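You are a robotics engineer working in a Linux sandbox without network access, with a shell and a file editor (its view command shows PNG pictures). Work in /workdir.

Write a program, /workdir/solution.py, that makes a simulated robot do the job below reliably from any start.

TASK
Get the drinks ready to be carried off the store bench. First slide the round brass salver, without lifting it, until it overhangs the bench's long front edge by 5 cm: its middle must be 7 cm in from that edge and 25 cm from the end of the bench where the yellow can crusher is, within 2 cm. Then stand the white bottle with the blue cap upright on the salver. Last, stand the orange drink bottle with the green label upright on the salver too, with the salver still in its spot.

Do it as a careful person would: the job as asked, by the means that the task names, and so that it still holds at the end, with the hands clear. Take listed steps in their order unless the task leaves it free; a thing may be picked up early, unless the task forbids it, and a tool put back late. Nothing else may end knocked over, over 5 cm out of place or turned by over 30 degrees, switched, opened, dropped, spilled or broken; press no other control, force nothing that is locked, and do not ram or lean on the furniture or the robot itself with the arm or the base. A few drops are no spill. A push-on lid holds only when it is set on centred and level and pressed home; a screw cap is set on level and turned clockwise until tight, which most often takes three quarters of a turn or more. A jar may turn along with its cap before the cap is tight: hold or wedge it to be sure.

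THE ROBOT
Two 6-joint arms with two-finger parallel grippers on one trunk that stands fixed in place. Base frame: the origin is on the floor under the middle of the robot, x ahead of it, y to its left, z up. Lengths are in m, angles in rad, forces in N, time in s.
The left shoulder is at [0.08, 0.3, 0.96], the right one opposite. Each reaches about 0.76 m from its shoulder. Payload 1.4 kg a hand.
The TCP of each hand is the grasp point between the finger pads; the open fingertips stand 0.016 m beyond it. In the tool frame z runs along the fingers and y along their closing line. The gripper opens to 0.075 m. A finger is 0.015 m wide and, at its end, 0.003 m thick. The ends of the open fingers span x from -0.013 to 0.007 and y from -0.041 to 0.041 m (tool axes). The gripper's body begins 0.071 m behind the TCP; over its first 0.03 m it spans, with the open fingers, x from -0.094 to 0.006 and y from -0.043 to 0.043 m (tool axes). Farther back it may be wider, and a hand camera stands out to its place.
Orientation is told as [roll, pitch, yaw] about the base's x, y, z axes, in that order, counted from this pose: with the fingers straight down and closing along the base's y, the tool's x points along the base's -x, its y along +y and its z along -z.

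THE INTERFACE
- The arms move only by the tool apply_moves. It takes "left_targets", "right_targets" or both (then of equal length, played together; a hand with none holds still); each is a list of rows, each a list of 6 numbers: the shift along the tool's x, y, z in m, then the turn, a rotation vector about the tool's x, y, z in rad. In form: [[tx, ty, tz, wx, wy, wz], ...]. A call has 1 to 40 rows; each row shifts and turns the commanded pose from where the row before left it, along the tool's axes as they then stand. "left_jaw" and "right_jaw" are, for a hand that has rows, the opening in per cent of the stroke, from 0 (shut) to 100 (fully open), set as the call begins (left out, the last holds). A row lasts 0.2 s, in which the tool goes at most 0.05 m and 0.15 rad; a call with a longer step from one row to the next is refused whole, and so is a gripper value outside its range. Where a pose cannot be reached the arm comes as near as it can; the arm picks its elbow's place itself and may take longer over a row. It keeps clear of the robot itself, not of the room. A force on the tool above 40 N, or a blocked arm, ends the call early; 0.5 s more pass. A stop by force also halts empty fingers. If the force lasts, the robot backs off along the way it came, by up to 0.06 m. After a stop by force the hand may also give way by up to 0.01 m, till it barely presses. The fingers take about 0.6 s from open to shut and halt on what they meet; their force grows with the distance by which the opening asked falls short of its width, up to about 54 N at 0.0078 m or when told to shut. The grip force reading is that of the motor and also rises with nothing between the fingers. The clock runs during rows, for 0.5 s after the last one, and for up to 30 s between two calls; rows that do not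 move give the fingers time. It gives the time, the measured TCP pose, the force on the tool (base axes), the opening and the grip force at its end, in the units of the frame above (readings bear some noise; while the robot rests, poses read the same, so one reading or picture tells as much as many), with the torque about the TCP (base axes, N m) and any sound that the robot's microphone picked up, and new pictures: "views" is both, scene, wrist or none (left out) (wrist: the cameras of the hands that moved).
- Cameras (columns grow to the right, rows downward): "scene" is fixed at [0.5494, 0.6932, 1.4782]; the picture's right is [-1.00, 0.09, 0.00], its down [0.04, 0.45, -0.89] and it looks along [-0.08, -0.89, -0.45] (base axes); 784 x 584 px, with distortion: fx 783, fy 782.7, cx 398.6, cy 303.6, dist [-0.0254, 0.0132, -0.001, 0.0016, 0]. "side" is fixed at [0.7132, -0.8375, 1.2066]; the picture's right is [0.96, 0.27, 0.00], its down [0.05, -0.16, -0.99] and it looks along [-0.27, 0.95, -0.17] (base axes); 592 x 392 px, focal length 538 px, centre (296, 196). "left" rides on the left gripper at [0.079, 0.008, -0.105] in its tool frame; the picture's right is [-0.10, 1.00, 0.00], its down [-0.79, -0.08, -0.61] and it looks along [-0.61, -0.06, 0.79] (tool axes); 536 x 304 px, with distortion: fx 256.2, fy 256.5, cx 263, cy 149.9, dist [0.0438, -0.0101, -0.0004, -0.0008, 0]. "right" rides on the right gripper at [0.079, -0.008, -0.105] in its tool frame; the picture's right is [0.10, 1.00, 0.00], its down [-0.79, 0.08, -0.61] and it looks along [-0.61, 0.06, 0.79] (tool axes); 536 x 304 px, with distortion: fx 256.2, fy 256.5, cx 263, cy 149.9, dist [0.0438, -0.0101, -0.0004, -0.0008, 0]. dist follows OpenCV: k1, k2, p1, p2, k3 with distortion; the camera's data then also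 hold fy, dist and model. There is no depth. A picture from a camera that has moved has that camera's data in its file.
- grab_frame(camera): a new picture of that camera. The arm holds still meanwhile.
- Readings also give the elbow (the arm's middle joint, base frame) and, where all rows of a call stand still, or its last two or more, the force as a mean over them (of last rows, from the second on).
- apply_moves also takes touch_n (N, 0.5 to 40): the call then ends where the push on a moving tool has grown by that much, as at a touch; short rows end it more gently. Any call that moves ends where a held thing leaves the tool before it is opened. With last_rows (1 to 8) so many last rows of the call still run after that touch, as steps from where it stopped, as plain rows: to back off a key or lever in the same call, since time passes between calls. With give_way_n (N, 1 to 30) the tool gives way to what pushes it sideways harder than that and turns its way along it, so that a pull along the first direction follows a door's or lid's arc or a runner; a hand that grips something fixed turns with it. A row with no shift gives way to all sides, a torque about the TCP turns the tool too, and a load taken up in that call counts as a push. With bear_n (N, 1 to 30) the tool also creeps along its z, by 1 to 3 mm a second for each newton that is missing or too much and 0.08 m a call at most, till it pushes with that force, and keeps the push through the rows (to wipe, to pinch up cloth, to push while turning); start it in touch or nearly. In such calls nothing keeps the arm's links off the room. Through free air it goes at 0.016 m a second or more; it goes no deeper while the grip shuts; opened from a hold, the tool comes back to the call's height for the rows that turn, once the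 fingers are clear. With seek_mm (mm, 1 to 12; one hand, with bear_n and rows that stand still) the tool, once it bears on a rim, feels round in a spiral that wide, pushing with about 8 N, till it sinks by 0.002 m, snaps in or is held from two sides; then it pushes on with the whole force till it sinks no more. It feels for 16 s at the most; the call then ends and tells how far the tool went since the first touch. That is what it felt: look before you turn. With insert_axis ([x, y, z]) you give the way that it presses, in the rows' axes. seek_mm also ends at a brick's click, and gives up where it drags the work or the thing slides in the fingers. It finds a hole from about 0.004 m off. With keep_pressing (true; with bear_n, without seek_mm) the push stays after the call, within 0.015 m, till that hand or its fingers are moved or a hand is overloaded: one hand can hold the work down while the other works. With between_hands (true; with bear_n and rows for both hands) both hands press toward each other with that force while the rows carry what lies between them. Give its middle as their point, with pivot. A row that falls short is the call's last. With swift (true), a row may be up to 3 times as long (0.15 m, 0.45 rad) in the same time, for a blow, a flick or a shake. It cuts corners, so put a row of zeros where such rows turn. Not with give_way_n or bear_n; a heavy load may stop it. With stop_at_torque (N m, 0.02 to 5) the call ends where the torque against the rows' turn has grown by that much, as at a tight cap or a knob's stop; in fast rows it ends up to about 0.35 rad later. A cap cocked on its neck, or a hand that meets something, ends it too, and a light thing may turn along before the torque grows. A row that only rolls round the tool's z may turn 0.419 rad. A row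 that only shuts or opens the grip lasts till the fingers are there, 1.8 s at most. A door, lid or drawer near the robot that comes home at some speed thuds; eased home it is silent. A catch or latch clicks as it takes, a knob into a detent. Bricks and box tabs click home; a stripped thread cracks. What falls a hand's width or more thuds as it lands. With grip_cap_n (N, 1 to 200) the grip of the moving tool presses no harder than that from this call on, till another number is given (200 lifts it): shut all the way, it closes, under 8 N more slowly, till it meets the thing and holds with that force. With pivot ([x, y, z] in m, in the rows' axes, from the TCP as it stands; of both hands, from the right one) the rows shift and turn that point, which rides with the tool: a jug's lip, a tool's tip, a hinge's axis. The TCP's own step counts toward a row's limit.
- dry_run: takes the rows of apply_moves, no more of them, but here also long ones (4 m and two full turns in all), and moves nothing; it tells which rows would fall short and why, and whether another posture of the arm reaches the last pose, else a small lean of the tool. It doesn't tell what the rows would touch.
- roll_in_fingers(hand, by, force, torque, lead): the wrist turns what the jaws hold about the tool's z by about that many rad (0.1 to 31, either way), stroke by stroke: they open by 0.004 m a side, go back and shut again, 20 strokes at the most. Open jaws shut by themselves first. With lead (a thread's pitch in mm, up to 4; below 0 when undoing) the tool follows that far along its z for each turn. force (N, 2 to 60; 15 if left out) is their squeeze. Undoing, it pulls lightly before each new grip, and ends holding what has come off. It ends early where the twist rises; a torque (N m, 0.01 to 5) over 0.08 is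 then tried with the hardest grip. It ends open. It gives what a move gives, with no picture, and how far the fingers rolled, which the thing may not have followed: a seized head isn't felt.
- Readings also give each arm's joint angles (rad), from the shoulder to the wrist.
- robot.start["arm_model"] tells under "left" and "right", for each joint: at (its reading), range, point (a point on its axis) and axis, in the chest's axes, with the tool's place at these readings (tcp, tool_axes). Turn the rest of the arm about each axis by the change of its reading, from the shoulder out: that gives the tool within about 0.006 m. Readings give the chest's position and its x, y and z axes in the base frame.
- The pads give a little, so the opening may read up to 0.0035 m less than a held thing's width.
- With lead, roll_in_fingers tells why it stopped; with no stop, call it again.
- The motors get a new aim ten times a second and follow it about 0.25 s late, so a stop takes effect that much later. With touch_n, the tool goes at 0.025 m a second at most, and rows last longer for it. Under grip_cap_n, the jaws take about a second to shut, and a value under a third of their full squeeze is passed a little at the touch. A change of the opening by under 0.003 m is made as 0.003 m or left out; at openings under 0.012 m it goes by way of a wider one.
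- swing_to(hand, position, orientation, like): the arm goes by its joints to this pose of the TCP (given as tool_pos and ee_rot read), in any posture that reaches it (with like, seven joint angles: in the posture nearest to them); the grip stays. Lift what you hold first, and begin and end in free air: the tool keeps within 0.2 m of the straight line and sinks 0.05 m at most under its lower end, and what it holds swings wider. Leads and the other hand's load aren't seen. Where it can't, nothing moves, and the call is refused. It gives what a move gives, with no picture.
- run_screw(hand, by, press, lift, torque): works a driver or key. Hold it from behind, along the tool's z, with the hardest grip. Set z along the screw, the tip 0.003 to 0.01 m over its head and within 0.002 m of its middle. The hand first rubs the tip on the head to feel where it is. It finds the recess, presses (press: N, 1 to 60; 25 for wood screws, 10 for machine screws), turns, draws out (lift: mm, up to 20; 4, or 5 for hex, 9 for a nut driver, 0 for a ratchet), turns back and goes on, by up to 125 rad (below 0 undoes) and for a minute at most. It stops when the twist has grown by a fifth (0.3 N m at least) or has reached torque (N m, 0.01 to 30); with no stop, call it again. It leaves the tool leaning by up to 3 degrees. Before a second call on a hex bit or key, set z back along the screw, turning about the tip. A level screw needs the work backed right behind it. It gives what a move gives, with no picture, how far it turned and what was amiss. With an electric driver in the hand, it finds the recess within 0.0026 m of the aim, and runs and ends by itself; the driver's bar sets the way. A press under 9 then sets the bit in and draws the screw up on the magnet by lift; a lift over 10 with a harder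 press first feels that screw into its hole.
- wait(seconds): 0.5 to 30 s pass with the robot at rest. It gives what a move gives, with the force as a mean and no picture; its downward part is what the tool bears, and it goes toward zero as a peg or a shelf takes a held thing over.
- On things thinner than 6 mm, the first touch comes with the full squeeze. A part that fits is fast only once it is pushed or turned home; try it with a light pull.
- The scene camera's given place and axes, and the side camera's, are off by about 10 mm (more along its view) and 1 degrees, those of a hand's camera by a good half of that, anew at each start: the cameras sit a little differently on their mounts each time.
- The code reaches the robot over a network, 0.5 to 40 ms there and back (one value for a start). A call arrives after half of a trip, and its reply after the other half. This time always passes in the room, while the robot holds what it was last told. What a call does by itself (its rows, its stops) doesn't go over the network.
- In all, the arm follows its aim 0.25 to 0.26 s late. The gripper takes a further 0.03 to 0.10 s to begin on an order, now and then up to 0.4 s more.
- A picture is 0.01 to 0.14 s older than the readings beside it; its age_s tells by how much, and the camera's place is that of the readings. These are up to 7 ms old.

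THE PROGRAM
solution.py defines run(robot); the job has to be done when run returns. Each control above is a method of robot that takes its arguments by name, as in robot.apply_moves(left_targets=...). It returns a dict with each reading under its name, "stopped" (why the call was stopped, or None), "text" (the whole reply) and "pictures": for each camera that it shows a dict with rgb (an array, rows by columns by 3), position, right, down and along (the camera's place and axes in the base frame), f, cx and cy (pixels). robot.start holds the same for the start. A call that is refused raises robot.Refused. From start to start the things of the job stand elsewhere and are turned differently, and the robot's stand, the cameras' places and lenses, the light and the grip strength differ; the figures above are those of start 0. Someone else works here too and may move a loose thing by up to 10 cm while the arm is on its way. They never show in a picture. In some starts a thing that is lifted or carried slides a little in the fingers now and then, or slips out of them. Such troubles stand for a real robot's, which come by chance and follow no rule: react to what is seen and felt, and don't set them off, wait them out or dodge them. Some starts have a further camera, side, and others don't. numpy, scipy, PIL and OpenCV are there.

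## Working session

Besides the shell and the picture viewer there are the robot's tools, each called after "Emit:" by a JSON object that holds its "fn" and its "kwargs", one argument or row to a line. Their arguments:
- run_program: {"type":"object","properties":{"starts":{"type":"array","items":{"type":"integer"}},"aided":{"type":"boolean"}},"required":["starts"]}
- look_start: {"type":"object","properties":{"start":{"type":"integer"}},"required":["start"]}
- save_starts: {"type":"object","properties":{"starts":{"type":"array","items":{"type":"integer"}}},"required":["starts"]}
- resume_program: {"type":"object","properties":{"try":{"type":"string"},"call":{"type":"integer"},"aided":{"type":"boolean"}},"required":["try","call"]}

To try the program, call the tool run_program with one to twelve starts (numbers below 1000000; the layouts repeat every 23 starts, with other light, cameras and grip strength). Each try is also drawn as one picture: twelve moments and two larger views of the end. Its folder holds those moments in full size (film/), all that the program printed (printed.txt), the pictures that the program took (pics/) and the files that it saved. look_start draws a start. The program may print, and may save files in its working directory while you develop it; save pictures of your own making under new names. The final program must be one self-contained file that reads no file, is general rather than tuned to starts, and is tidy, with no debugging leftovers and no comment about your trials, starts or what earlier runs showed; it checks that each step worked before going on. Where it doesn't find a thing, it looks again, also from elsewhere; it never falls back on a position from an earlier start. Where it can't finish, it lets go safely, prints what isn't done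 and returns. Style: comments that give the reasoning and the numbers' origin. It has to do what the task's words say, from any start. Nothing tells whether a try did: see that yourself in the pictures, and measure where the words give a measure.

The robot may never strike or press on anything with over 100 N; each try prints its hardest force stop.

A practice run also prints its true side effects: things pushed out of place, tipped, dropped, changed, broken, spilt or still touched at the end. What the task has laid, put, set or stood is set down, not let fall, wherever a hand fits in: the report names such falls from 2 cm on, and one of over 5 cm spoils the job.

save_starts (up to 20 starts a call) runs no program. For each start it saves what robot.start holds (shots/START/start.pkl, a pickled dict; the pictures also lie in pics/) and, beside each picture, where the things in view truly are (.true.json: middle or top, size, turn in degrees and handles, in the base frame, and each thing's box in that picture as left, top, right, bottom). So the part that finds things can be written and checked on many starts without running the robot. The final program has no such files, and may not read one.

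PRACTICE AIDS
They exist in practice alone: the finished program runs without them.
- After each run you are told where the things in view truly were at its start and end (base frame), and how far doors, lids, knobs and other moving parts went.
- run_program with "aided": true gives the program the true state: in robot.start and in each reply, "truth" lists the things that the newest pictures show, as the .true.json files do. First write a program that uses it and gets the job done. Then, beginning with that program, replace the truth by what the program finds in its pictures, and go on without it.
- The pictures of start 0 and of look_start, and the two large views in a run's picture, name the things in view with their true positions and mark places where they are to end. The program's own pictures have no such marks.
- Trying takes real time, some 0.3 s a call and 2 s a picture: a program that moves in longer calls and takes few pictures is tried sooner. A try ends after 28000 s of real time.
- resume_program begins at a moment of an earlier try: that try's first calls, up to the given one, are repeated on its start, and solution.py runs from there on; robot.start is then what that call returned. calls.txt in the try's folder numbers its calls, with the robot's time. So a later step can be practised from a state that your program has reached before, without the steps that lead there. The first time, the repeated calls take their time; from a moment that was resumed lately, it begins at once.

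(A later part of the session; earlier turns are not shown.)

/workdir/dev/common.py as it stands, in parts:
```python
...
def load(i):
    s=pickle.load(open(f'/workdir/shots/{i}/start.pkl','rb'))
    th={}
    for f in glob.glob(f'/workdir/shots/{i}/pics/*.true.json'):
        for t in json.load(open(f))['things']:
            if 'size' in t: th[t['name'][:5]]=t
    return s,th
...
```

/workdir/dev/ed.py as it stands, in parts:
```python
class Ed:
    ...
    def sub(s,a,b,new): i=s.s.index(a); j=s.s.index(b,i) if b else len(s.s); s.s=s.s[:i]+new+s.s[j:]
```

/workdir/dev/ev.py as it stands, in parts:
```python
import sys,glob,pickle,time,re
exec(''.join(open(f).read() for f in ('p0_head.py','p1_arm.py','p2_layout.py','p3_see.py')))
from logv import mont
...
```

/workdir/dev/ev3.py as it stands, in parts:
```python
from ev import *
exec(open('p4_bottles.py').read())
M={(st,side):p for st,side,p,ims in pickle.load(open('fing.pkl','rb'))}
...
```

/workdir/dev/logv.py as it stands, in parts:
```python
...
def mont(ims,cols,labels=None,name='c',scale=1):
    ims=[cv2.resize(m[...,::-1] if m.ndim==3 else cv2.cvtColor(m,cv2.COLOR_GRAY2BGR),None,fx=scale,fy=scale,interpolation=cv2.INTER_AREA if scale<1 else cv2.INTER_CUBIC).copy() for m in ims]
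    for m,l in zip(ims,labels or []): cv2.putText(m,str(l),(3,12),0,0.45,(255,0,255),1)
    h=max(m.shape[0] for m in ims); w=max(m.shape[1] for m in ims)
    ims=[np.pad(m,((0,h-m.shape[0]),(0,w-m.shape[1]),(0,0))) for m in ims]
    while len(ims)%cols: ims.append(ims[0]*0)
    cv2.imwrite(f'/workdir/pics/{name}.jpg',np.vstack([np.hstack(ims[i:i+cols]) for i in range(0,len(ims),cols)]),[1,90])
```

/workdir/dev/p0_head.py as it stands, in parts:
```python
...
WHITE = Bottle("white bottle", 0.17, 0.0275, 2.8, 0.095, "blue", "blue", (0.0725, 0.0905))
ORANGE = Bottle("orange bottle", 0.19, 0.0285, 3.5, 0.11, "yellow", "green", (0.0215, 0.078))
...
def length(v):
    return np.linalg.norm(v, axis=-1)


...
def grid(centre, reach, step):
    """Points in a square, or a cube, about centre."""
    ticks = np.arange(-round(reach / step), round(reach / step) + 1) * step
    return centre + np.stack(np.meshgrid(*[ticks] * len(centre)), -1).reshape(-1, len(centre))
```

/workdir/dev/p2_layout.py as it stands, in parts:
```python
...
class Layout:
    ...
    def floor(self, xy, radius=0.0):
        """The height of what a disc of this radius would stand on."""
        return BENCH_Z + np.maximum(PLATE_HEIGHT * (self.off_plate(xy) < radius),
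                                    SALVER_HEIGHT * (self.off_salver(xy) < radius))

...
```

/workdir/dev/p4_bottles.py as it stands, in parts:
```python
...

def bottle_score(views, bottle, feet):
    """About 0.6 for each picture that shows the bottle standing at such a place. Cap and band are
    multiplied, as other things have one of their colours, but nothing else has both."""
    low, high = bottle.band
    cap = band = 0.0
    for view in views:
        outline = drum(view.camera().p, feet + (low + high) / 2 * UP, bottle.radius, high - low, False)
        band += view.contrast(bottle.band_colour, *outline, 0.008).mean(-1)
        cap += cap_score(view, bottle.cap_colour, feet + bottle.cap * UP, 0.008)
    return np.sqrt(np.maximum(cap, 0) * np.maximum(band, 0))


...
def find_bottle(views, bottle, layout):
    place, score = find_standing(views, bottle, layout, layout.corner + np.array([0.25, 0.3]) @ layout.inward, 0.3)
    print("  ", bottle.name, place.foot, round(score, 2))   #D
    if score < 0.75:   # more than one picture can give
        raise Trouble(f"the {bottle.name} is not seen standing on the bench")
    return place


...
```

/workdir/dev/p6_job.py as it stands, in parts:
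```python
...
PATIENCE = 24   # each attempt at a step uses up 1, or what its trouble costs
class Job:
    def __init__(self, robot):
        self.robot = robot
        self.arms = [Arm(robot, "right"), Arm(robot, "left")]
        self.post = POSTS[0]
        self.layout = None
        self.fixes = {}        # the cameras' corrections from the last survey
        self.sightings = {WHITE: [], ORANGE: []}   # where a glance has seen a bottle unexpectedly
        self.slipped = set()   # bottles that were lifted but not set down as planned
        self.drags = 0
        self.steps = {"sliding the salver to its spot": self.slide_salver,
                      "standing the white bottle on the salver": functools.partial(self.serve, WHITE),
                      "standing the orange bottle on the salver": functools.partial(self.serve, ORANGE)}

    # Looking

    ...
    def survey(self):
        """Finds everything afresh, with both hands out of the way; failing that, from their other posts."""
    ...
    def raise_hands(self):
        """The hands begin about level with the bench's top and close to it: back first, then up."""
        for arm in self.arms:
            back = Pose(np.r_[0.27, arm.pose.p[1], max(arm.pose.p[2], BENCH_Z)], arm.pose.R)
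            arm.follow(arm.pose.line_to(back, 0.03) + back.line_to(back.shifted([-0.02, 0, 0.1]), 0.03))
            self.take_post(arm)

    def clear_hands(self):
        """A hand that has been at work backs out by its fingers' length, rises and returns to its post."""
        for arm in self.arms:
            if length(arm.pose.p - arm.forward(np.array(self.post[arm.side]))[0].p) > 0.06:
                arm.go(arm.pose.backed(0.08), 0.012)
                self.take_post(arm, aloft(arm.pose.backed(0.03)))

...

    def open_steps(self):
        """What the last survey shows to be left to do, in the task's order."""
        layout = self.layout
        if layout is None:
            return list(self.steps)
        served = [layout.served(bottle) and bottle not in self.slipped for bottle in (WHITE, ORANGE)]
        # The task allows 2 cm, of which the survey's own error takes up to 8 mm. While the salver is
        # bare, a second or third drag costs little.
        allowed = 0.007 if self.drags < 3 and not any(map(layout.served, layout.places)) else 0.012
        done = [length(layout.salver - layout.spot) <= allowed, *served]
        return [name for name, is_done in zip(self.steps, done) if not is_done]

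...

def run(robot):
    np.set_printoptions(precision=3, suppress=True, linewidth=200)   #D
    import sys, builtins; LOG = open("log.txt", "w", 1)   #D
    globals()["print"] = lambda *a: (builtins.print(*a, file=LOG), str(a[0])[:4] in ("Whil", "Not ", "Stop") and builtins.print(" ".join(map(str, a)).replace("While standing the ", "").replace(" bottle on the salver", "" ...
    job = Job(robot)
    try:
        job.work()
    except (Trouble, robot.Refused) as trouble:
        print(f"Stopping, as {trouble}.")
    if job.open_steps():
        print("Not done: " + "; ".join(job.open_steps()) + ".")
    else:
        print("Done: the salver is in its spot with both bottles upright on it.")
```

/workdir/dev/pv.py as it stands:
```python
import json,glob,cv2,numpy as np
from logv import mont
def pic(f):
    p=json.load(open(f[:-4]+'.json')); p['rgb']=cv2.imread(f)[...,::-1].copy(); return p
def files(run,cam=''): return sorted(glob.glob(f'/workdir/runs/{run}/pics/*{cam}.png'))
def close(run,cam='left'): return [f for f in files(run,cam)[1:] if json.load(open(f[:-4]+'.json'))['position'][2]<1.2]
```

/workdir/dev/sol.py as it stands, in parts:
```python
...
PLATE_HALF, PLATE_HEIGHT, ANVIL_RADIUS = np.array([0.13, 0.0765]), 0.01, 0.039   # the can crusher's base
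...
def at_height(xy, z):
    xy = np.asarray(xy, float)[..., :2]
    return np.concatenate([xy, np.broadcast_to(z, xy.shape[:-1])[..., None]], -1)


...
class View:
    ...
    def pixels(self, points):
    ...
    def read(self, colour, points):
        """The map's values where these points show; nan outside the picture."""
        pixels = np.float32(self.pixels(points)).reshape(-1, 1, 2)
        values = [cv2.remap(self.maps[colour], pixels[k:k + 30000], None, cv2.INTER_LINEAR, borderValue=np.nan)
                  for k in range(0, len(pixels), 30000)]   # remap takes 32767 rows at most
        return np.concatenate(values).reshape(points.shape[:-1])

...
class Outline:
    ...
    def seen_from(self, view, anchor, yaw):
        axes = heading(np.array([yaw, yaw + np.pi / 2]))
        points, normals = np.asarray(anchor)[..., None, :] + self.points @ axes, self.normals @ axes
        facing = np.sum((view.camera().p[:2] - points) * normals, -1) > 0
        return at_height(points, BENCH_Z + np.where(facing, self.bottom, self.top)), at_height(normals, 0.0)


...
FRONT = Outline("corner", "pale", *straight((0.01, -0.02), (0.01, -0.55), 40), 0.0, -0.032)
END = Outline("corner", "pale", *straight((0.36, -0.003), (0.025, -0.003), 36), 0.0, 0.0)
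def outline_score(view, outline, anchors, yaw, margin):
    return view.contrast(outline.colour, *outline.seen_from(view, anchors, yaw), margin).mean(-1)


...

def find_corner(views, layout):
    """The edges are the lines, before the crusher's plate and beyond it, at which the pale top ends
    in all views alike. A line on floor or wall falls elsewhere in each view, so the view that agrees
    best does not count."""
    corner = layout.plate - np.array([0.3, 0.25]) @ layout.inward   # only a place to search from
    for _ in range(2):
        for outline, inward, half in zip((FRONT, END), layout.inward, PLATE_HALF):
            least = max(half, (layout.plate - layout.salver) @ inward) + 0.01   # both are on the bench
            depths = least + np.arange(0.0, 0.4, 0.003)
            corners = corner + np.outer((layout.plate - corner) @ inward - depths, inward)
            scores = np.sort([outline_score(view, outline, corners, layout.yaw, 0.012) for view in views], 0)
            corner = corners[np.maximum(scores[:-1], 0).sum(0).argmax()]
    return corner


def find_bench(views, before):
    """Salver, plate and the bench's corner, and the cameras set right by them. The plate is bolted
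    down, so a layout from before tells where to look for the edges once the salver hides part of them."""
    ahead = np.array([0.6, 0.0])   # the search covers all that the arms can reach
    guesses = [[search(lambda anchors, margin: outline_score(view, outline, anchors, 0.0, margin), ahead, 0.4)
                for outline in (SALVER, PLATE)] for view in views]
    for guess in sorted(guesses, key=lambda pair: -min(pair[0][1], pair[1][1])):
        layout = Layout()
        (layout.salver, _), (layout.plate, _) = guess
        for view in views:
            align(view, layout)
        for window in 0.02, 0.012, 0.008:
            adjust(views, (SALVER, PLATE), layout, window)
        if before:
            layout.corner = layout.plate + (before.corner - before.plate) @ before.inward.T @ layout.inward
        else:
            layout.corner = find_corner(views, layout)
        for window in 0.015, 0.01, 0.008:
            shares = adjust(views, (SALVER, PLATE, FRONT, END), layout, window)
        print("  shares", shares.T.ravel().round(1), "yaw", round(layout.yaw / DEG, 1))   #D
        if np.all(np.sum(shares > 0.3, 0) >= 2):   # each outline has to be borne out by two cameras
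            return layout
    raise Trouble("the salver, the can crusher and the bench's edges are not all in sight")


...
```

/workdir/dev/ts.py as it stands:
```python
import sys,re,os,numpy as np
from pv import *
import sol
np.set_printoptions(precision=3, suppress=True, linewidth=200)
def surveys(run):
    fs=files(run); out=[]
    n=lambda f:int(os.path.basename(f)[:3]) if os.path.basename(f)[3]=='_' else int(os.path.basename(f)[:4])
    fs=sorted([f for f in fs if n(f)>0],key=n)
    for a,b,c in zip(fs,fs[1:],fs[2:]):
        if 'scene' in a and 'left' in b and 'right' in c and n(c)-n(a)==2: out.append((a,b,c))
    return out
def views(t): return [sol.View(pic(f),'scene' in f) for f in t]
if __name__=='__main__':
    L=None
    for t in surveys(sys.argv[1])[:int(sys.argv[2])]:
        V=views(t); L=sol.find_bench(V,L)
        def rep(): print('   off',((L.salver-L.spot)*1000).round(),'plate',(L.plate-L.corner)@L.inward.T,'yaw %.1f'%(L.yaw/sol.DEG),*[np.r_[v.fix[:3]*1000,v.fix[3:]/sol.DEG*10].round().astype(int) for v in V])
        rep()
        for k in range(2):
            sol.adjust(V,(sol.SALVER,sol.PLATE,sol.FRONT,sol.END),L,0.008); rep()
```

```bash
cd /workdir/dev && nproc && cat > tc2.py <<'E'
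from ts import *
from sol import *
import pickle,glob
from multiprocessing import Pool
sol.print=lambda *a:None
M=[0.006,0.012,0.018,0.024,0.032,0.04,0.05]
def job(r):
    T=surveys(r); out=[]
    log=open(f'/workdir/runs/{r}/log.txt').read()
    true=np.array(re.findall(r'plate \[([\d.]+) +([\d.]+) *\]',log)[-1],float)
    for t in T[:3 if r=='017_start41' else 2]:
        got={}
        class Stop(Exception): pass
        def fc(V,layout):
            corner=layout.plate-true@layout.inward
            for i,(outline,inward,half) in enumerate(zip((FRONT,END),layout.inward,PLATE_HALF)):
                least=max(half,(layout.plate-layout.salver)@inward)+0.01
                depths=least+np.arange(0,0.4,0.003)
                corners=corner+np.outer((layout.plate-corner)@inward-depths,inward)
                out.append((r,t[0][-13:-10],i,true[i],depths,np.array([[outline_score(v,outline,corners,layout.yaw,m) for v in V] for m in M])))
            raise Stop
        sol.find_corner=fc
        try: find_bench(views(t),None)
        except Stop: pass
    return out
if __name__=='__main__':
    R=[os.path.basename(d) for d in sorted(glob.glob('/workdir/runs/01[2-9]_*')) if os.path.exists(d+'/log.txt')]
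    with Pool(2) as p: O=sum(p.map(job,R),[])
    pickle.dump(O,open('edges.pkl','wb')); print(len(R),len(O))
E
time python3 tc2.py
cat > tc3.py <<'E'
import pickle,numpy as np
O=pickle.load(open('edges.pkl','rb'))
drop=lambda s:np.maximum(np.sort(s,0)[:-1],0).sum(0)
sq=lambda s:np.sqrt(np.maximum(s,0)).sum(0)**2
V={'cur':lambda S:drop(S[1]),'m024':lambda S:drop(S[:4].mean(0)),'m1-5':lambda S:drop(S[1:6].mean(0)),'m135':lambda S:drop(S[[1,3,5]].mean(0)),'min135':lambda S:drop(S[[1,3,5]].min(0)),
'min13':lambda S:drop(S[[1,3]].min(0)),'sq135':lambda S:sq(S[[1,3,5]].mean(0)),'sqmin135':lambda S:sq(S[[1,3,5]].min(0)),'sqmin13':lambda S:sq(S[[1,3]].min(0)),'sq1':lambda S:sq(S[1]),'summin135':lambda S:S[[1,3,5]].min(0).sum(0),'sqminall':lambda S:sq(S[1:].min(0))}
for i in 0,1:
  for n,f in V.items():
    res=[]
    for r,t,k,true,d,S in O:
        if k!=i: continue
        s=f(S); near=abs(d-true)<0.013; far=abs(d-true)>0.045
        res.append((round(float(s[far].max()/s[near].max()),2),r+'/'+t,round(1000*float(d[s.argmax()]-true))))
    e=np.array([x[2] for x in res]); res.sort()
    print('FE'[i],n,'med',res[len(res)//2][0],'err',np.percentile(e,[0,5,50,95,100]),[(a,b[4:]) for a,b,c in res[-5:]])
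E
python3 tc3.py
```

```text
2
47 190
F cur med 0.23 err [-8. -7.  1. 11. 23.] [(0.42, 'start42/007'), (0.46, 'start23/053'), (0.48, 'start38/045'), (0.57, 'start23/044'), (0.63, 'start42/036')]
F m024 med 0.26 err [-5. -5.  2.  8. 23.] [(0.5, 'start17/045'), (0.51, 'start0/044'), (0.52, 'start23/053'), (0.54, 'start17/036'), (0.64, 'start23/044')]
F m1-5 med 0.34 err [-20.  -9.   7.  14.  26.] [(0.73, 'start0/044'), (0.73, 'start40/036'), (0.74, 'start23/053'), (0.85, 'start17/045'), (0.88, 'start17/036')]
F m135 med 0.36 err [-20.   -8.    5.   13.3  23. ] [(0.74, 'start23/053'), (0.74, 'start43/040'), (0.75, 'start0/044'), (0.8, 'start17/045'), (0.84, 'start17/036')]
F min135 med 0.21 err [-14. -10.   5.  14.  26.] [(0.5, 'start42/036'), (0.53, 'start23/044'), (0.54, 'start23/053'), (0.64, 'start17/007'), (0.86, 'start17/007')]
F min13 med 0.22 err [-11.   -8.3   4.   11.3  23. ] [(0.45, 'start17/007'), (0.47, 'start17/007'), (0.47, 'start23/053'), (0.49, 'start42/036'), (0.66, 'start23/044')]
F sq135 med 0.46 err [-11.   -8.    6.   13.3  23. ] [(0.79, 'start17/036'), (0.86, 'start10/007'), (0.88, 'start0/044'), (0.88, 'start1/043'), (0.96, 'start10/029')]
F sqmin135 med 0.33 err [-14.  -10.    6.   13.3  20. ] [(0.65, 'start6/007'), (0.69, 'start1/043'), (0.75, 'start10/007'), (0.79, 'start0/044'), (0.87, 'start10/029')]
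F sqmin13 med 0.34 err [-11.  -10.    4.   12.3  20. ] [(0.66, 'start26/037'), (0.69, 'start42/036'), (0.72, 'start10/007'), (0.75, 'start10/029'), (0.75, 'start0/044')]
F sq1 med 0.35 err [-8.  -7.3  1.  11.  20. ] [(0.67, 'start38/045'), (0.68, 'start10/029'), (0.69, 'start10/007'), (0.75, 'start0/044'), (0.77, 'start42/036')]
F summin135 med 0.49 err [-14.   -9.3   7.   14.  180. ] [(0.85, 'start16/040'), (0.9, 'start1/043'), (0.94, 'start10/007'), (1.09, 'start0/044'), (1.14, 'start10/029')]
F sqminall med 0.31 err [-14.  -10.3   7.   13.3 168. ] [(0.73, 'start7/031'), (0.78, 'start1/043'), (0.79, 'start0/044'), (0.84, 'start10/007'), (1.1, 'start10/029')]
E cur med 0.38 err [-90.   -7.6   6.   11.   23. ] [(1.03, 'start41/013'), (1.04, 'start16/040'), (1.06, 'start18/025'), (1.06, 'start16/040'), (1.18, 'start41/007')]
E m024 med 0.34 err [-86.  -26.4   4.   11.6  23. ] [(1.08, 'start16/040'), (1.12, 'start16/040'), (1.21, 'start41/019'), (1.37, 'start41/007'), (1.44, 'start41/013')]
E m1-5 med 0.35 err [-86.  -12.2   8.   16.3  23. ] [(0.97, 'start18/007'), (1.13, 'start18/025'), (1.24, 'start41/007'), (1.53, 'start41/019'), (1.87, 'start41/013')]
E m135 med 0.34 err [-83. -12.   6.  14.  23.] [(0.93, 'start18/007'), (1.1, 'start18/025'), (1.26, 'start41/007'), (1.49, 'start41/019'), (1.84, 'start41/013')]
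E min135 med 0.22 err [-92.   -8.3   5.   12.3  23. ] [(0.81, 'start16/040'), (0.93, 'start18/025'), (1.14, 'start41/019'), (1.34, 'start41/007'), (1.94, 'start41/013')]
E min13 med 0.3 err [-92.   -9.3   6.   11.   23. ] [(1.04, 'start16/040'), (1.06, 'start16/040'), (1.14, 'start41/019'), (1.34, 'start41/007'), (1.94, 'start41/013')]
E sq135 med 0.35 err [-80.   -6.3   7.   11.   13. ] [(0.78, 'start18/007'), (0.89, 'start18/025'), (1.03, 'start41/007'), (1.07, 'start41/019'), (1.27, 'start41/013')]
E sqmin135 med 0.25 err [-71.   -5.6   6.   12.   14. ] [(0.72, 'start18/007'), (0.79, 'start18/025'), (0.94, 'start41/019'), (0.95, 'start41/007'), (1.28, 'start41/013')]
E sqmin13 med 0.32 err [-71.   -3.3   7.   10.3  13. ] [(0.73, 'start16/040'), (0.76, 'start16/040'), (0.85, 'start41/019'), (0.94, 'start41/007'), (1.14, 'start41/013')]
E sq1 med 0.38 err [-6.  -2.3  6.  11.  14. ] [(0.7, 'start16/040'), (0.71, 'start16/040'), (0.71, 'start41/019'), (0.76, 'start41/013'), (0.79, 'start41/007')]
E summin135 med 0.32 err [-71.   -7.3   6.   12.   14. ] [(0.8, 'start16/040'), (0.86, 'start16/040'), (0.88, 'start41/007'), (0.92, 'start41/019'), (1.15, 'start41/013')]
E sqminall med 0.23 err [-90.   -9.3   6.   12.   14. ] [(0.75, 'start16/007'), (0.82, 'start18/025'), (1.04, 'start41/007'), (1.05, 'start41/019'), (1.4, 'start41/013')]
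real	0m36.940s
user	1m5.547s
sys	0m4.997s
```

```bash
cd /workdir/dev && cat > tc4.py <<'E'
from ts import *
from sol import *
import cv2
sol.print=lambda *a:None
def setup(r,k):
    t=surveys(r)[k]; log=open(f'/workdir/runs/{r}/log.txt').read()
    true=np.array(re.findall(r'plate \[([\d.]+) +([\d.]+) *\]',log)[-1],float); got=[]
    class Stop(Exception): pass
    def fc(V,layout):
        layout.corner=layout.plate-true@layout.inward; got.extend([V,layout]); raise Stop
    old=sol.find_corner; sol.find_corner=fc
    try: find_bench(views(t),None)
    except Stop: pass
    sol.find_corner=old
    return t,*got
if __name__=='__main__':
    ims=[]
    for a in sys.argv[1:]:
        r,k=a.split('/'); t,V,L=setup(r,int(k))
        X,Y=np.meshgrid(np.arange(.5,-.15,-.002),np.arange(-.25,.5,.002),indexing='ij')
        P=at_height(L.corner+np.stack([X,Y],-1)@L.inward,0.9)
        for f,v in zip(t,V):
            ims.append(cv2.remap(pic(f)['rgb'],np.float32(v.pixels(P)),None,cv2.INTER_LINEAR))
    mont(ims,3)
E
ls ../runs | grep -E "start(16|18|10|0|17)$"; python3 tc4.py 017_start41/0 017_start41/1 014_start16/1 014_start18/1
```

```text
004_start16
005_start0
005_start16
006_start0
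006_start16
007_start17
008_start0
008_start18
009_start0
009_start17
010_start16
011_start0
011_start16
013_start0
013_start10
014_start0
014_start16
014_start17
014_start18
015_start17
016_start16
```

View /workdir/pics/c.jpg

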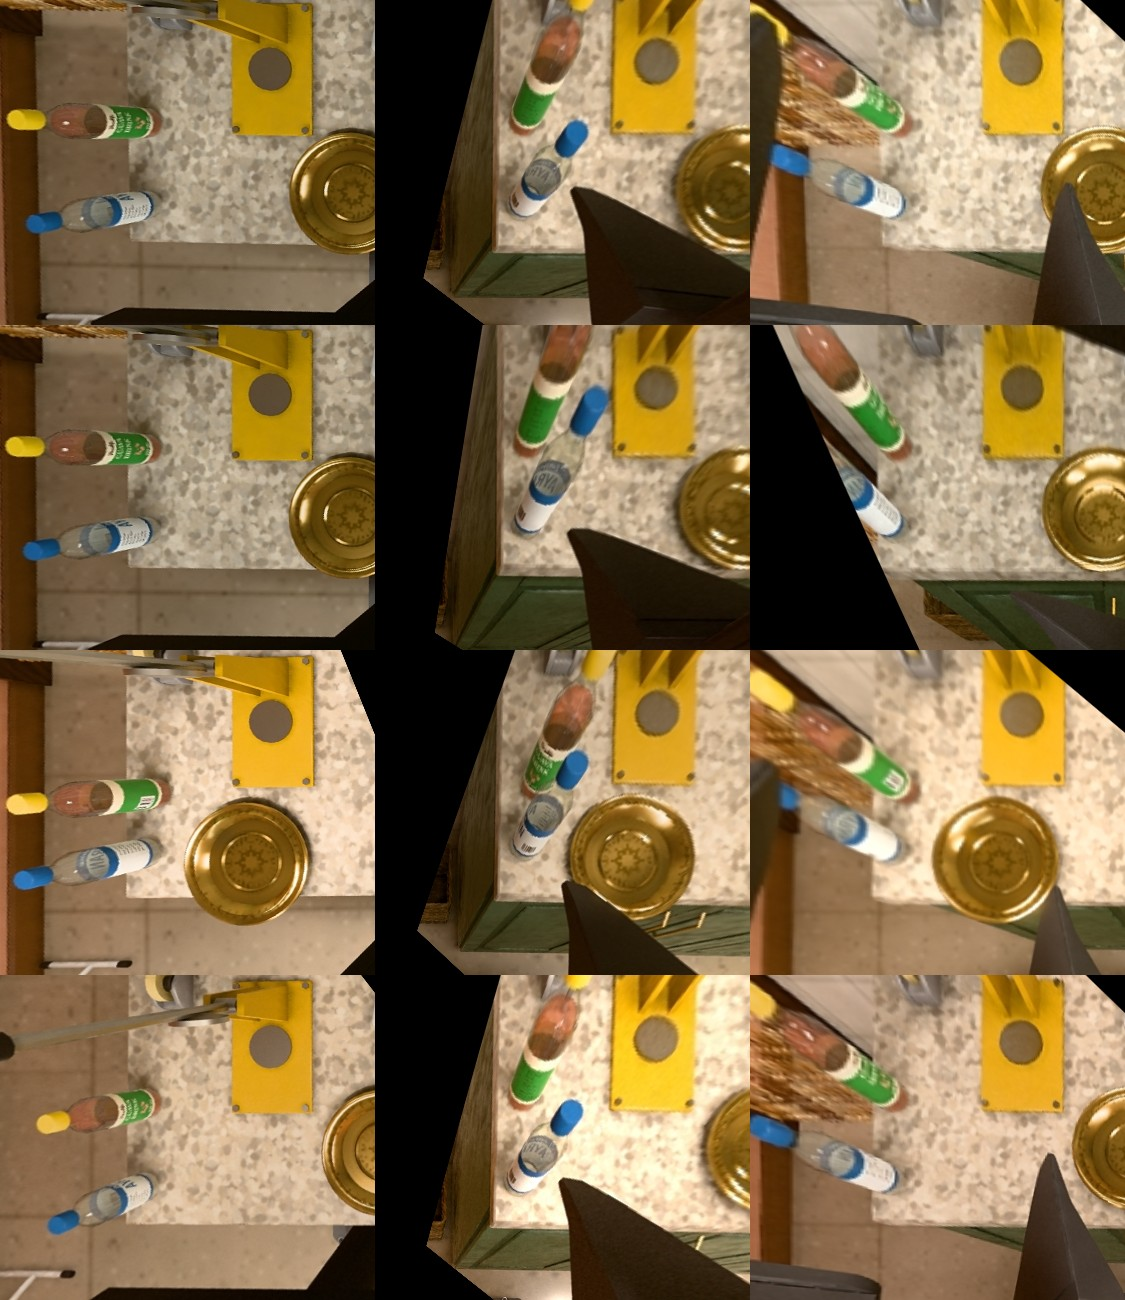

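```bash
cd /workdir/dev && cat > tc2.py <<'E'
from tc4 import *
import pickle,glob
from multiprocessing import Pool
def job(r):
    out=[]
    for k in range(3 if r=='017_start41' else 2):
        t,V,layout=setup(r,k); corner=layout.corner; true=(layout.plate-corner)@layout.inward.T
        B=[]
        for b in WHITE,ORANGE:
            spots=grid(layout.plate,0.42,0.008); s=bottle_score(V,b,at_height(spots,layout.floor(spots)))
            far=length(spots-spots[s.argmax()])>0.04
            B.append((*((layout.plate-spots[s.argmax()])@layout.inward.T),s.max(),s[far].max()))
        for i,(outline,inward,half) in enumerate(zip((FRONT,END),layout.inward,PLATE_HALF)):
            least=max(half,(layout.plate-layout.salver)@inward)+0.01
            depths=least+np.arange(0,0.4,0.003)
            corners=corner+np.outer((layout.plate-corner)@inward-depths,inward)
            S=[]
            for v in V:
                p,n=outline.seen_from(v,corners,layout.yaw)
                S.append(np.nan_to_num(v.read('pale',p-0.012*n)-v.read('pale',p+0.012*n)))
            out.append((r,t[0][-13:-10],i,true[i],depths,np.array(S),np.array(B)))
    return out
if __name__=='__main__':
    R=[os.path.basename(d) for d in sorted(glob.glob('/workdir/runs/0[1-9][0-9]_*')) if os.path.exists(d+'/log.txt') and d.split('/')[-1]>'012']
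    with Pool(2) as p: O=sum(p.map(job,R),[])
    pickle.dump(O,open('edges.pkl','wb')); print(len(R),len(O))
E
time python3 tc2.py
cat > tc3.py <<'E'
import pickle,numpy as np
O=pickle.load(open('edges.pkl','rb'))
drop=lambda s:np.maximum(np.sort(s,0)[:-1],0).sum(0)
sq=lambda s:np.sqrt(np.maximum(s,0)).sum(0)**2
pair=lambda s:(np.maximum(s,0)*np.roll(np.maximum(s,0),1,0)).sum(0)**.5
V={}
for c in .3,.15,.08:
    for n,f in ('drop',drop),('sq',sq),('pair',pair): V[n+str(c)]=lambda S,c=c,f=f:f(np.tanh(S/c).mean(-1))
V['dropmed']=lambda S:drop(np.median(np.tanh(S/.3),-1)); V['pairmed']=lambda S:pair(np.median(np.tanh(S/.3),-1))
B=np.concatenate([o[-1] for o in O]); print('bottle scores',np.percentile(B[:,2],[0,5,50]),np.percentile(B[:,3]/B[:,2],[50,95,100]))
for i in 0,1: print('bottle inset',np.percentile([o[3]-o[-1][:,i].max() for o in O if o[2]==i],[0,5,50,100]))
for i in 0,1:
 for con in 0,1:
  for n,f in V.items():
    res=[]
    for r,t,k,true,d,S,B in O:
        if k!=i: continue
        s=f(S); near=abs(d-true)<0.013; far=(abs(d-true)>0.035)&(d>con*(B[:,i].max()+0.01))
        res.append((round(float(s[far].max()/s[near].max()),2),r+'/'+t,round(1000*float(d[s.argmax()]-true))))
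    e=np.array([x[2] for x in res]); res.sort()
    if i or con: print('FE'[i],con,n,'med',res[len(res)//2][0],[(a,b[9:]) for a,b,c in res[-4:]])
E
python3 tc3.py
```

```text
47 190
bottle scores [0.74511069 1.04277003 1.67729712] [0.10310189 0.35964104 0.61188435]
bottle inset [0.01451116 0.03300945 0.11181999 0.25769309]
bottle inset [0.02061001 0.02896656 0.04917419 0.09078527]
F 1 drop0.3 med 0.23 [(0.46, '23/053'), (0.48, '38/045'), (0.57, '23/044'), (0.63, '42/036')]
F 1 sq0.3 med 0.35 [(0.68, '10/029'), (0.69, '10/007'), (0.75, '0/044'), (0.77, '42/036')]
F 1 pair0.3 med 0.35 [(0.66, '10/029'), (0.66, '38/045'), (0.67, '0/044'), (0.77, '42/036')]
F 1 drop0.15 med 0.32 [(0.55, '24/041'), (0.58, '23/053'), (0.8, '42/036'), (0.84, '23/044')]
F 1 sq0.15 med 0.43 [(0.81, '38/045'), (0.82, '23/044'), (0.89, '0/044'), (0.95, '42/036')]
F 1 pair0.15 med 0.42 [(0.8, '38/045'), (0.81, '23/044'), (0.85, '0/044'), (0.95, '42/036')]
F 1 drop0.08 med 0.4 [(0.75, '28/038'), (0.77, '0/044'), (0.92, '42/036'), (1.12, '23/044')]
F 1 sq0.08 med 0.5 [(0.89, '38/045'), (1.05, '42/036'), (1.11, '0/044'), (1.19, '23/044')]
F 1 pair0.08 med 0.5 [(0.88, '17/036'), (1.06, '42/036'), (1.08, '0/044'), (1.13, '23/044')]
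F 1 dropmed med 0.09 [(0.32, '38/045'), (0.32, '42/036'), (0.34, '23/053'), (0.54, '23/044')]
F 1 pairmed med 0.18 [(0.44, '42/036'), (0.47, '17/036'), (0.53, '17/045'), (0.57, '38/045')]
E 0 drop0.3 med 0.39 [(1.04, '16/040'), (1.06, '18/025'), (1.06, '16/040'), (1.18, '41/007')]
E 0 sq0.3 med 0.4 [(0.71, '16/040'), (0.71, '41/019'), (0.76, '41/013'), (0.79, '41/007')]
E 0 pair0.3 med 0.39 [(0.73, '16/040'), (0.73, '16/040'), (0.76, '41/013'), (0.8, '41/007')]
E 0 drop0.15 med 0.51 [(1.22, '16/040'), (1.23, '16/040'), (1.23, '18/025'), (1.31, '41/007')]
E 0 sq0.15 med 0.53 [(0.88, '41/019'), (0.89, '18/025'), (0.9, '41/013'), (0.94, '41/007')]
E 0 pair0.15 med 0.5 [(0.9, '41/013'), (0.91, '16/040'), (0.91, '16/040'), (0.95, '41/007')]
E 0 drop0.08 med 0.59 [(1.31, '41/019'), (1.38, '41/007'), (1.43, '18/025'), (1.48, '16/040')]
E 0 sq0.08 med 0.62 [(1.03, '41/007'), (1.03, '41/019'), (1.04, '16/040'), (1.08, '18/025')]
E 0 pair0.08 med 0.61 [(1.03, '41/019'), (1.04, '41/007'), (1.07, '16/040'), (1.09, '18/025')]
E 0 dropmed med 0.34 [(0.73, '16/040'), (0.91, '41/007'), (1.06, '18/025'), (1.33, '41/013')]
E 0 pairmed med 0.39 [(0.7, '16/040'), (0.8, '18/025'), (0.9, '41/007'), (1.03, '41/013')]
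E 1 drop0.3 med 0.15 [(0.65, '16/007'), (0.72, '16/007'), (0.75, '16/040'), (0.81, '16/040')]
E 1 sq0.3 med 0.2 [(0.45, '17/007'), (0.48, '16/007'), (0.52, '16/040'), (0.55, '16/040')]
E 1 pair0.3 med 0.21 [(0.59, '16/007'), (0.62, '16/007'), (0.68, '16/040'), (0.71, '16/040')]
E 1 drop0.15 med 0.18 [(0.68, '16/007'), (0.71, '16/007'), (0.8, '16/040'), (0.87, '16/040')]
E 1 sq0.15 med 0.25 [(0.54, '20/007'), (0.56, '11/030'), (0.56, '16/040'), (0.59, '16/040')]
E 1 pair0.15 med 0.27 [(0.67, '16/007'), (0.72, '11/030'), (0.73, '16/040'), (0.77, '16/040')]
E 1 drop0.08 med 0.22 [(0.76, '16/007'), (0.79, '11/030'), (0.85, '16/040'), (0.88, '16/040')]
E 1 sq0.08 med 0.3 [(0.59, '16/040'), (0.6, '20/025'), (0.62, '20/007'), (0.63, '11/030')]
E 1 pair0.08 med 0.34 [(0.7, '16/007'), (0.78, '16/040'), (0.78, '16/040'), (0.81, '11/030')]
E 1 dropmed med 0.08 [(0.48, '23/044'), (0.61, '16/040'), (0.65, '41/013'), (0.66, '16/040')]
E 1 pairmed med 0.17 [(0.56, '16/007'), (0.56, '41/013'), (0.65, '16/040'), (0.69, '16/040')]
real	0m56.523s
user	1m41.386s
sys	0m10.334s
```

```bash
cd /workdir/dev && python3 - <<'E'
import re
s=open('tc3.py').read()
s=s.replace("for c in .3,.15,.08:","geo=lambda s:np.prod(np.maximum(s,0)+.1,0)**(1/3)-.1\nfor c in .3,.6:").replace("('pair',pair)","('geo',geo)").replace("V['pairmed']=lambda S:pair(","V['sqmed']=lambda S:sq(")
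s=s.replace("if k!=i: continue","if k!=i or (i==0 and t!='007' and '41' not in r): continue")
open('tc3.py','w').write(s)
E
python3 tc3.py
```

```text
bottle scores [0.74511069 1.04277003 1.67729712] [0.10310189 0.35964104 0.61188435]
bottle inset [0.01451116 0.03300945 0.11181999 0.25769309]
bottle inset [0.02061001 0.02896656 0.04917419 0.09078527]
F 1 drop0.3 med 0.19 [(0.37, '7/007'), (0.39, '17/007'), (0.41, '14/007'), (0.42, '42/007')]
F 1 sq0.3 med 0.29 [(0.47, '0/007'), (0.48, '42/007'), (0.5, '7/007'), (0.69, '10/007')]
F 1 geo0.3 med 0.27 [(0.45, '0/007'), (0.47, '42/007'), (0.48, '7/007'), (0.61, '10/007')]
F 1 drop0.6 med 0.16 [(0.32, '7/007'), (0.33, '17/007'), (0.33, '42/007'), (0.39, '14/007')]
F 1 sq0.6 med 0.27 [(0.42, '26/007'), (0.44, '0/007'), (0.47, '0/007'), (0.69, '10/007')]
F 1 geo0.6 med 0.26 [(0.41, '14/007'), (0.42, '0/007'), (0.44, '0/007'), (0.64, '10/007')]
F 1 dropmed med 0.08 [(0.17, '5/007'), (0.18, '5/007'), (0.18, '42/007'), (0.19, '12/007')]
F 1 sqmed med 0.2 [(0.31, '10/007'), (0.31, '18/007'), (0.32, '26/007'), (0.38, '12/007')]
E 0 drop0.3 med 0.39 [(1.04, '16/040'), (1.06, '18/025'), (1.06, '16/040'), (1.18, '41/007')]
E 0 sq0.3 med 0.4 [(0.71, '16/040'), (0.71, '41/019'), (0.76, '41/013'), (0.79, '41/007')]
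E 0 geo0.3 med 0.4 [(0.73, '16/040'), (0.73, '18/025'), (0.79, '41/013'), (0.83, '41/007')]
E 0 drop0.6 med 0.3 [(0.96, '18/025'), (0.97, '16/040'), (1.0, '16/040'), (1.05, '41/007')]
E 0 sq0.6 med 0.31 [(0.62, '18/025'), (0.62, '41/013'), (0.63, '16/040'), (0.7, '41/007')]
E 0 geo0.6 med 0.31 [(0.65, '18/025'), (0.65, '41/013'), (0.67, '16/040'), (0.74, '41/007')]
E 0 dropmed med 0.34 [(0.73, '16/040'), (0.91, '41/007'), (1.06, '18/025'), (1.33, '41/013')]
E 0 sqmed med 0.38 [(0.7, '16/040'), (0.79, '18/025'), (0.9, '41/007'), (1.02, '41/013')]
E 1 drop0.3 med 0.15 [(0.65, '16/007'), (0.72, '16/007'), (0.75, '16/040'), (0.81, '16/040')]
E 1 sq0.3 med 0.2 [(0.45, '17/007'), (0.48, '16/007'), (0.52, '16/040'), (0.55, '16/040')]
E 1 geo0.3 med 0.21 [(0.49, '16/007'), (0.52, '16/007'), (0.57, '16/040'), (0.59, '16/040')]
E 1 drop0.6 med 0.12 [(0.66, '16/007'), (0.75, '16/040'), (0.78, '16/007'), (0.79, '16/040')]
E 1 sq0.6 med 0.16 [(0.44, '17/007'), (0.44, '16/007'), (0.48, '16/040'), (0.49, '16/040')]
E 1 geo0.6 med 0.19 [(0.53, '16/007'), (0.53, '16/007'), (0.58, '16/040'), (0.59, '16/040')]
E 1 dropmed med 0.08 [(0.48, '23/044'), (0.61, '16/040'), (0.65, '41/013'), (0.66, '16/040')]
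E 1 sqmed med 0.17 [(0.49, '23/044'), (0.5, '16/040'), (0.53, '16/040'), (0.55, '41/013')]
```

```bash
cd /workdir/dev && cat ed.py && python3 - <<'E'
from ed import Ed
with Ed('p3_see.py') as e:
    e.sub('def find_corner(','def find_bench(','''def find_corner(views, layout):
    """The edges are the lines, beyond all that stands on the bench, at which the pale top ends in all
    views alike. A line on floor or wall falls elsewhere in each view, so the scores' roots are added:
    agreement then counts for more than strength."""
    things, spots = [layout.salver, layout.plate - PLATE_HALF @ layout.inward], grid(layout.plate, 0.42, 0.008)
    for bottle in WHITE, ORANGE:   # their feet, in a row, would pass for an edge
        scores = bottle_score(views, bottle, at_height(spots, layout.floor(spots)))
        if scores.max() > SURE:
            things.append(spots[scores.argmax()])
    innermost = np.min(things @ layout.inward.T, 0) - 0.01
    corner = (innermost - 0.05) @ layout.inward   # only a place to search from
    for _ in range(2):
        for outline, inward, limit in zip((FRONT, END), layout.inward, innermost):
            corners = corner + np.outer(limit - np.arange(0.0, 0.4, 0.003) - corner @ inward, inward)
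            scores = [outline_score(view, outline, corners, layout.yaw, 0.012) for view in views]
            corner = corners[np.sqrt(np.maximum(scores, 0)).sum(0).argmax()]
    return corner


''')
with Ed('p4_bottles.py') as e:
    e.rep('''    if score < 0.75:   # more than one picture can give
''','''    if score < SURE:
''')
    e.rep('''def bottle_score(views, bottle, feet):''','''SURE = 0.75   # a bottle's score that one picture alone cannot give


def bottle_score(views, bottle, feet):''')
with Ed('p6_job.py') as e:
    e.rep('''functools.partial(self.serve, ORANGE)}
''','''functools.partial(self.serve, ORANGE)}
        self.undone = list(self.steps)
''')
    e.sub('    def open_steps(self):','def run(robot):','''    def take_stock(self):
        """Surveys the bench and notes what is left to do, in the task's order."""
        self.survey()
        layout = self.layout
        served = [layout.served(bottle) and bottle not in self.slipped for bottle in (WHITE, ORANGE)]
        # The task allows 2 cm, of which the survey's own error takes up to 8 mm. While the salver is
        # bare, a second or third drag costs little.
        allowed = 0.007 if self.drags < 3 and not any(map(layout.served, layout.places)) else 0.012
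        done = [length(layout.salver - layout.spot) <= allowed, *served]
        self.undone = [name for name, is_done in zip(self.steps, done) if not is_done]

    def work(self):
        self.raise_hands()
        self.take_stock()
        patience = PATIENCE
        while self.undone and patience > 0:
            name = self.undone[0]
            print("STEP", name, round(max(arm.reading["time"] for arm in self.arms)))   #D
            try:
                self.steps[name]()
                patience -= 1
            except Trouble as trouble:
                print(f"While {name}, {trouble}.")
                patience -= trouble.cost
            self.clear_hands()
            self.take_stock()


''')
    e.rep('''    if job.open_steps():
        print("Not done: " + "; ".join(job.open_steps()) + ".")''','''    if job.undone:
        print("Not done: " + "; ".join(job.undone) + ".")''')
E
./build.sh; grep -n "def find_bench" -B22 p3_see.py | head -40; tail -42 p6_job.py
cat > tc5.py <<'E'
from ts import *
from sol import *
import glob
from multiprocessing import Pool
sol.print=lambda *a:None
def job(r):
    log=open(f'/workdir/runs/{r}/log.txt').read(); out=[]
    true=np.array(re.findall(r'plate \[([\d.]+) +([\d.]+) *\]',log)[-1],float)
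    for t in surveys(r)[:3 if '41' in r else 2]:
        try: L=find_bench(views(t),None); out.append((round(1000*float(length((L.plate-L.corner)@L.inward.T-true))),r,t[0][-13:-10]))
        except Trouble: out.append((999,r,t[0][-13:-10]))
    return out
if __name__=='__main__':
    R=[os.path.basename(d) for d in sorted(glob.glob('/workdir/runs/0[1-9][0-9]_*')) if os.path.exists(d+'/log.txt') and d.split('/')[-1]>sys.argv[1]]
    with Pool(2) as p: O=sum(p.map(job,R),[])
    print(len(O),sorted(O)[-10:])
E
time python3 tc5.py 012
```

```text
class Ed:
    def __init__(s,f): s.f='/workdir/dev/'+f; s.s=open(s.f).read()
    def __enter__(s): return s
    def __exit__(s,t,*a):
        if t is None: open(s.f,'w').write(s.s)
    def rep(s,a,b): assert a in s.s,a; s.s=s.s.replace(a,b)
    def sub(s,a,b,new): i=s.s.index(a); j=s.s.index(b,i) if b else len(s.s); s.s=s.s[:i]+new+s.s[j:]
1266 ../solution.py
184-    return np.reshape(shares, (len(views), len(outlines)))
185-
186-
187-def find_corner(views, layout):
188-    """The edges are the lines, beyond all that stands on the bench, at which the pale top ends in all
189-    views alike. A line on floor or wall falls elsewhere in each view, so the scores' roots are added:
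190-    agreement then counts for more than strength."""
191-    things, spots = [layout.salver, layout.plate - PLATE_HALF @ layout.inward], grid(layout.plate, 0.42, 0.008)
192-    for bottle in WHITE, ORANGE:   # their feet, in a row, would pass for an edge
193-        scores = bottle_score(views, bottle, at_height(spots, layout.floor(spots)))
194-        if scores.max() > SURE:
195-            things.append(spots[scores.argmax()])
196-    innermost = np.min(things @ layout.inward.T, 0) - 0.01
197-    corner = (innermost - 0.05) @ layout.inward   # only a place to search from
198-    for _ in range(2):
199-        for outline, inward, limit in zip((FRONT, END), layout.inward, innermost):
200-            corners = corner + np.outer(limit - np.arange(0.0, 0.4, 0.003) - corner @ inward, inward)
201-            scores = [outline_score(view, outline, corners, layout.yaw, 0.012) for view in views]
202-            corner = corners[np.sqrt(np.maximum(scores, 0)).sum(0).argmax()]
203-    return corner
204-
205-
206:def find_bench(views, before):

    def take_stock(self):
        """Surveys the bench and notes what is left to do, in the task's order."""
        self.survey()
        layout = self.layout
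        served = [layout.served(bottle) and bottle not in self.slipped for bottle in (WHITE, ORANGE)]
        # The task allows 2 cm, of which the survey's own error takes up to 8 mm. While the salver is
        # bare, a second or third drag costs little.
        allowed = 0.007 if self.drags < 3 and not any(map(layout.served, layout.places)) else 0.012
        done = [length(layout.salver - layout.spot) <= allowed, *served]
        self.undone = [name for name, is_done in zip(self.steps, done) if not is_done]

    def work(self):
        self.raise_hands()
        self.take_stock()
        patience = PATIENCE
        while self.undone and patience > 0:
            name = self.undone[0]
            print("STEP", name, round(max(arm.reading["time"] for arm in self.arms)))   #D
            try:
                self.steps[name]()
                patience -= 1
            except Trouble as trouble:
                print(f"While {name}, {trouble}.")
                patience -= trouble.cost
            self.clear_hands()
            self.take_stock()


def run(robot):
    np.set_printoptions(precision=3, suppress=True, linewidth=200)   #D
    import sys, builtins; LOG = open("log.txt", "w", 1)   #D
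    globals()["print"] = lambda *a: (builtins.print(*a, file=LOG), str(a[0])[:4] in ("Whil", "Not ", "Stop") and builtins.print(" ".join(map(str, a)).replace("While standing the ", "").replace(" bottle on the salver", "").replace("the left arm was stopped in", "")[:110]))   #D
    job = Job(robot)
    try:
        job.work()
    except (Trouble, robot.Refused) as trouble:
        print(f"Stopping, as {trouble}.")
    if job.undone:
        print("Not done: " + "; ".join(job.undone) + ".")
    else:
        print("Done: the salver is in its spot with both bottles upright on it.")
95 [(3, '016_start26', '007'), (4, '012_start2', '007'), (4, '013_start14', '031'), (4, '014_start0', '044'), (4, '014_start20', '025'), (6, '014_start21', '036'), (6, '015_start25', '007'), (7, '014_start17', '007'), (7, '014_start18', '025'), (8, '015_start17', '007')]
real	0m57.882s
user	1m43.421s
sys	0m10.718s
```

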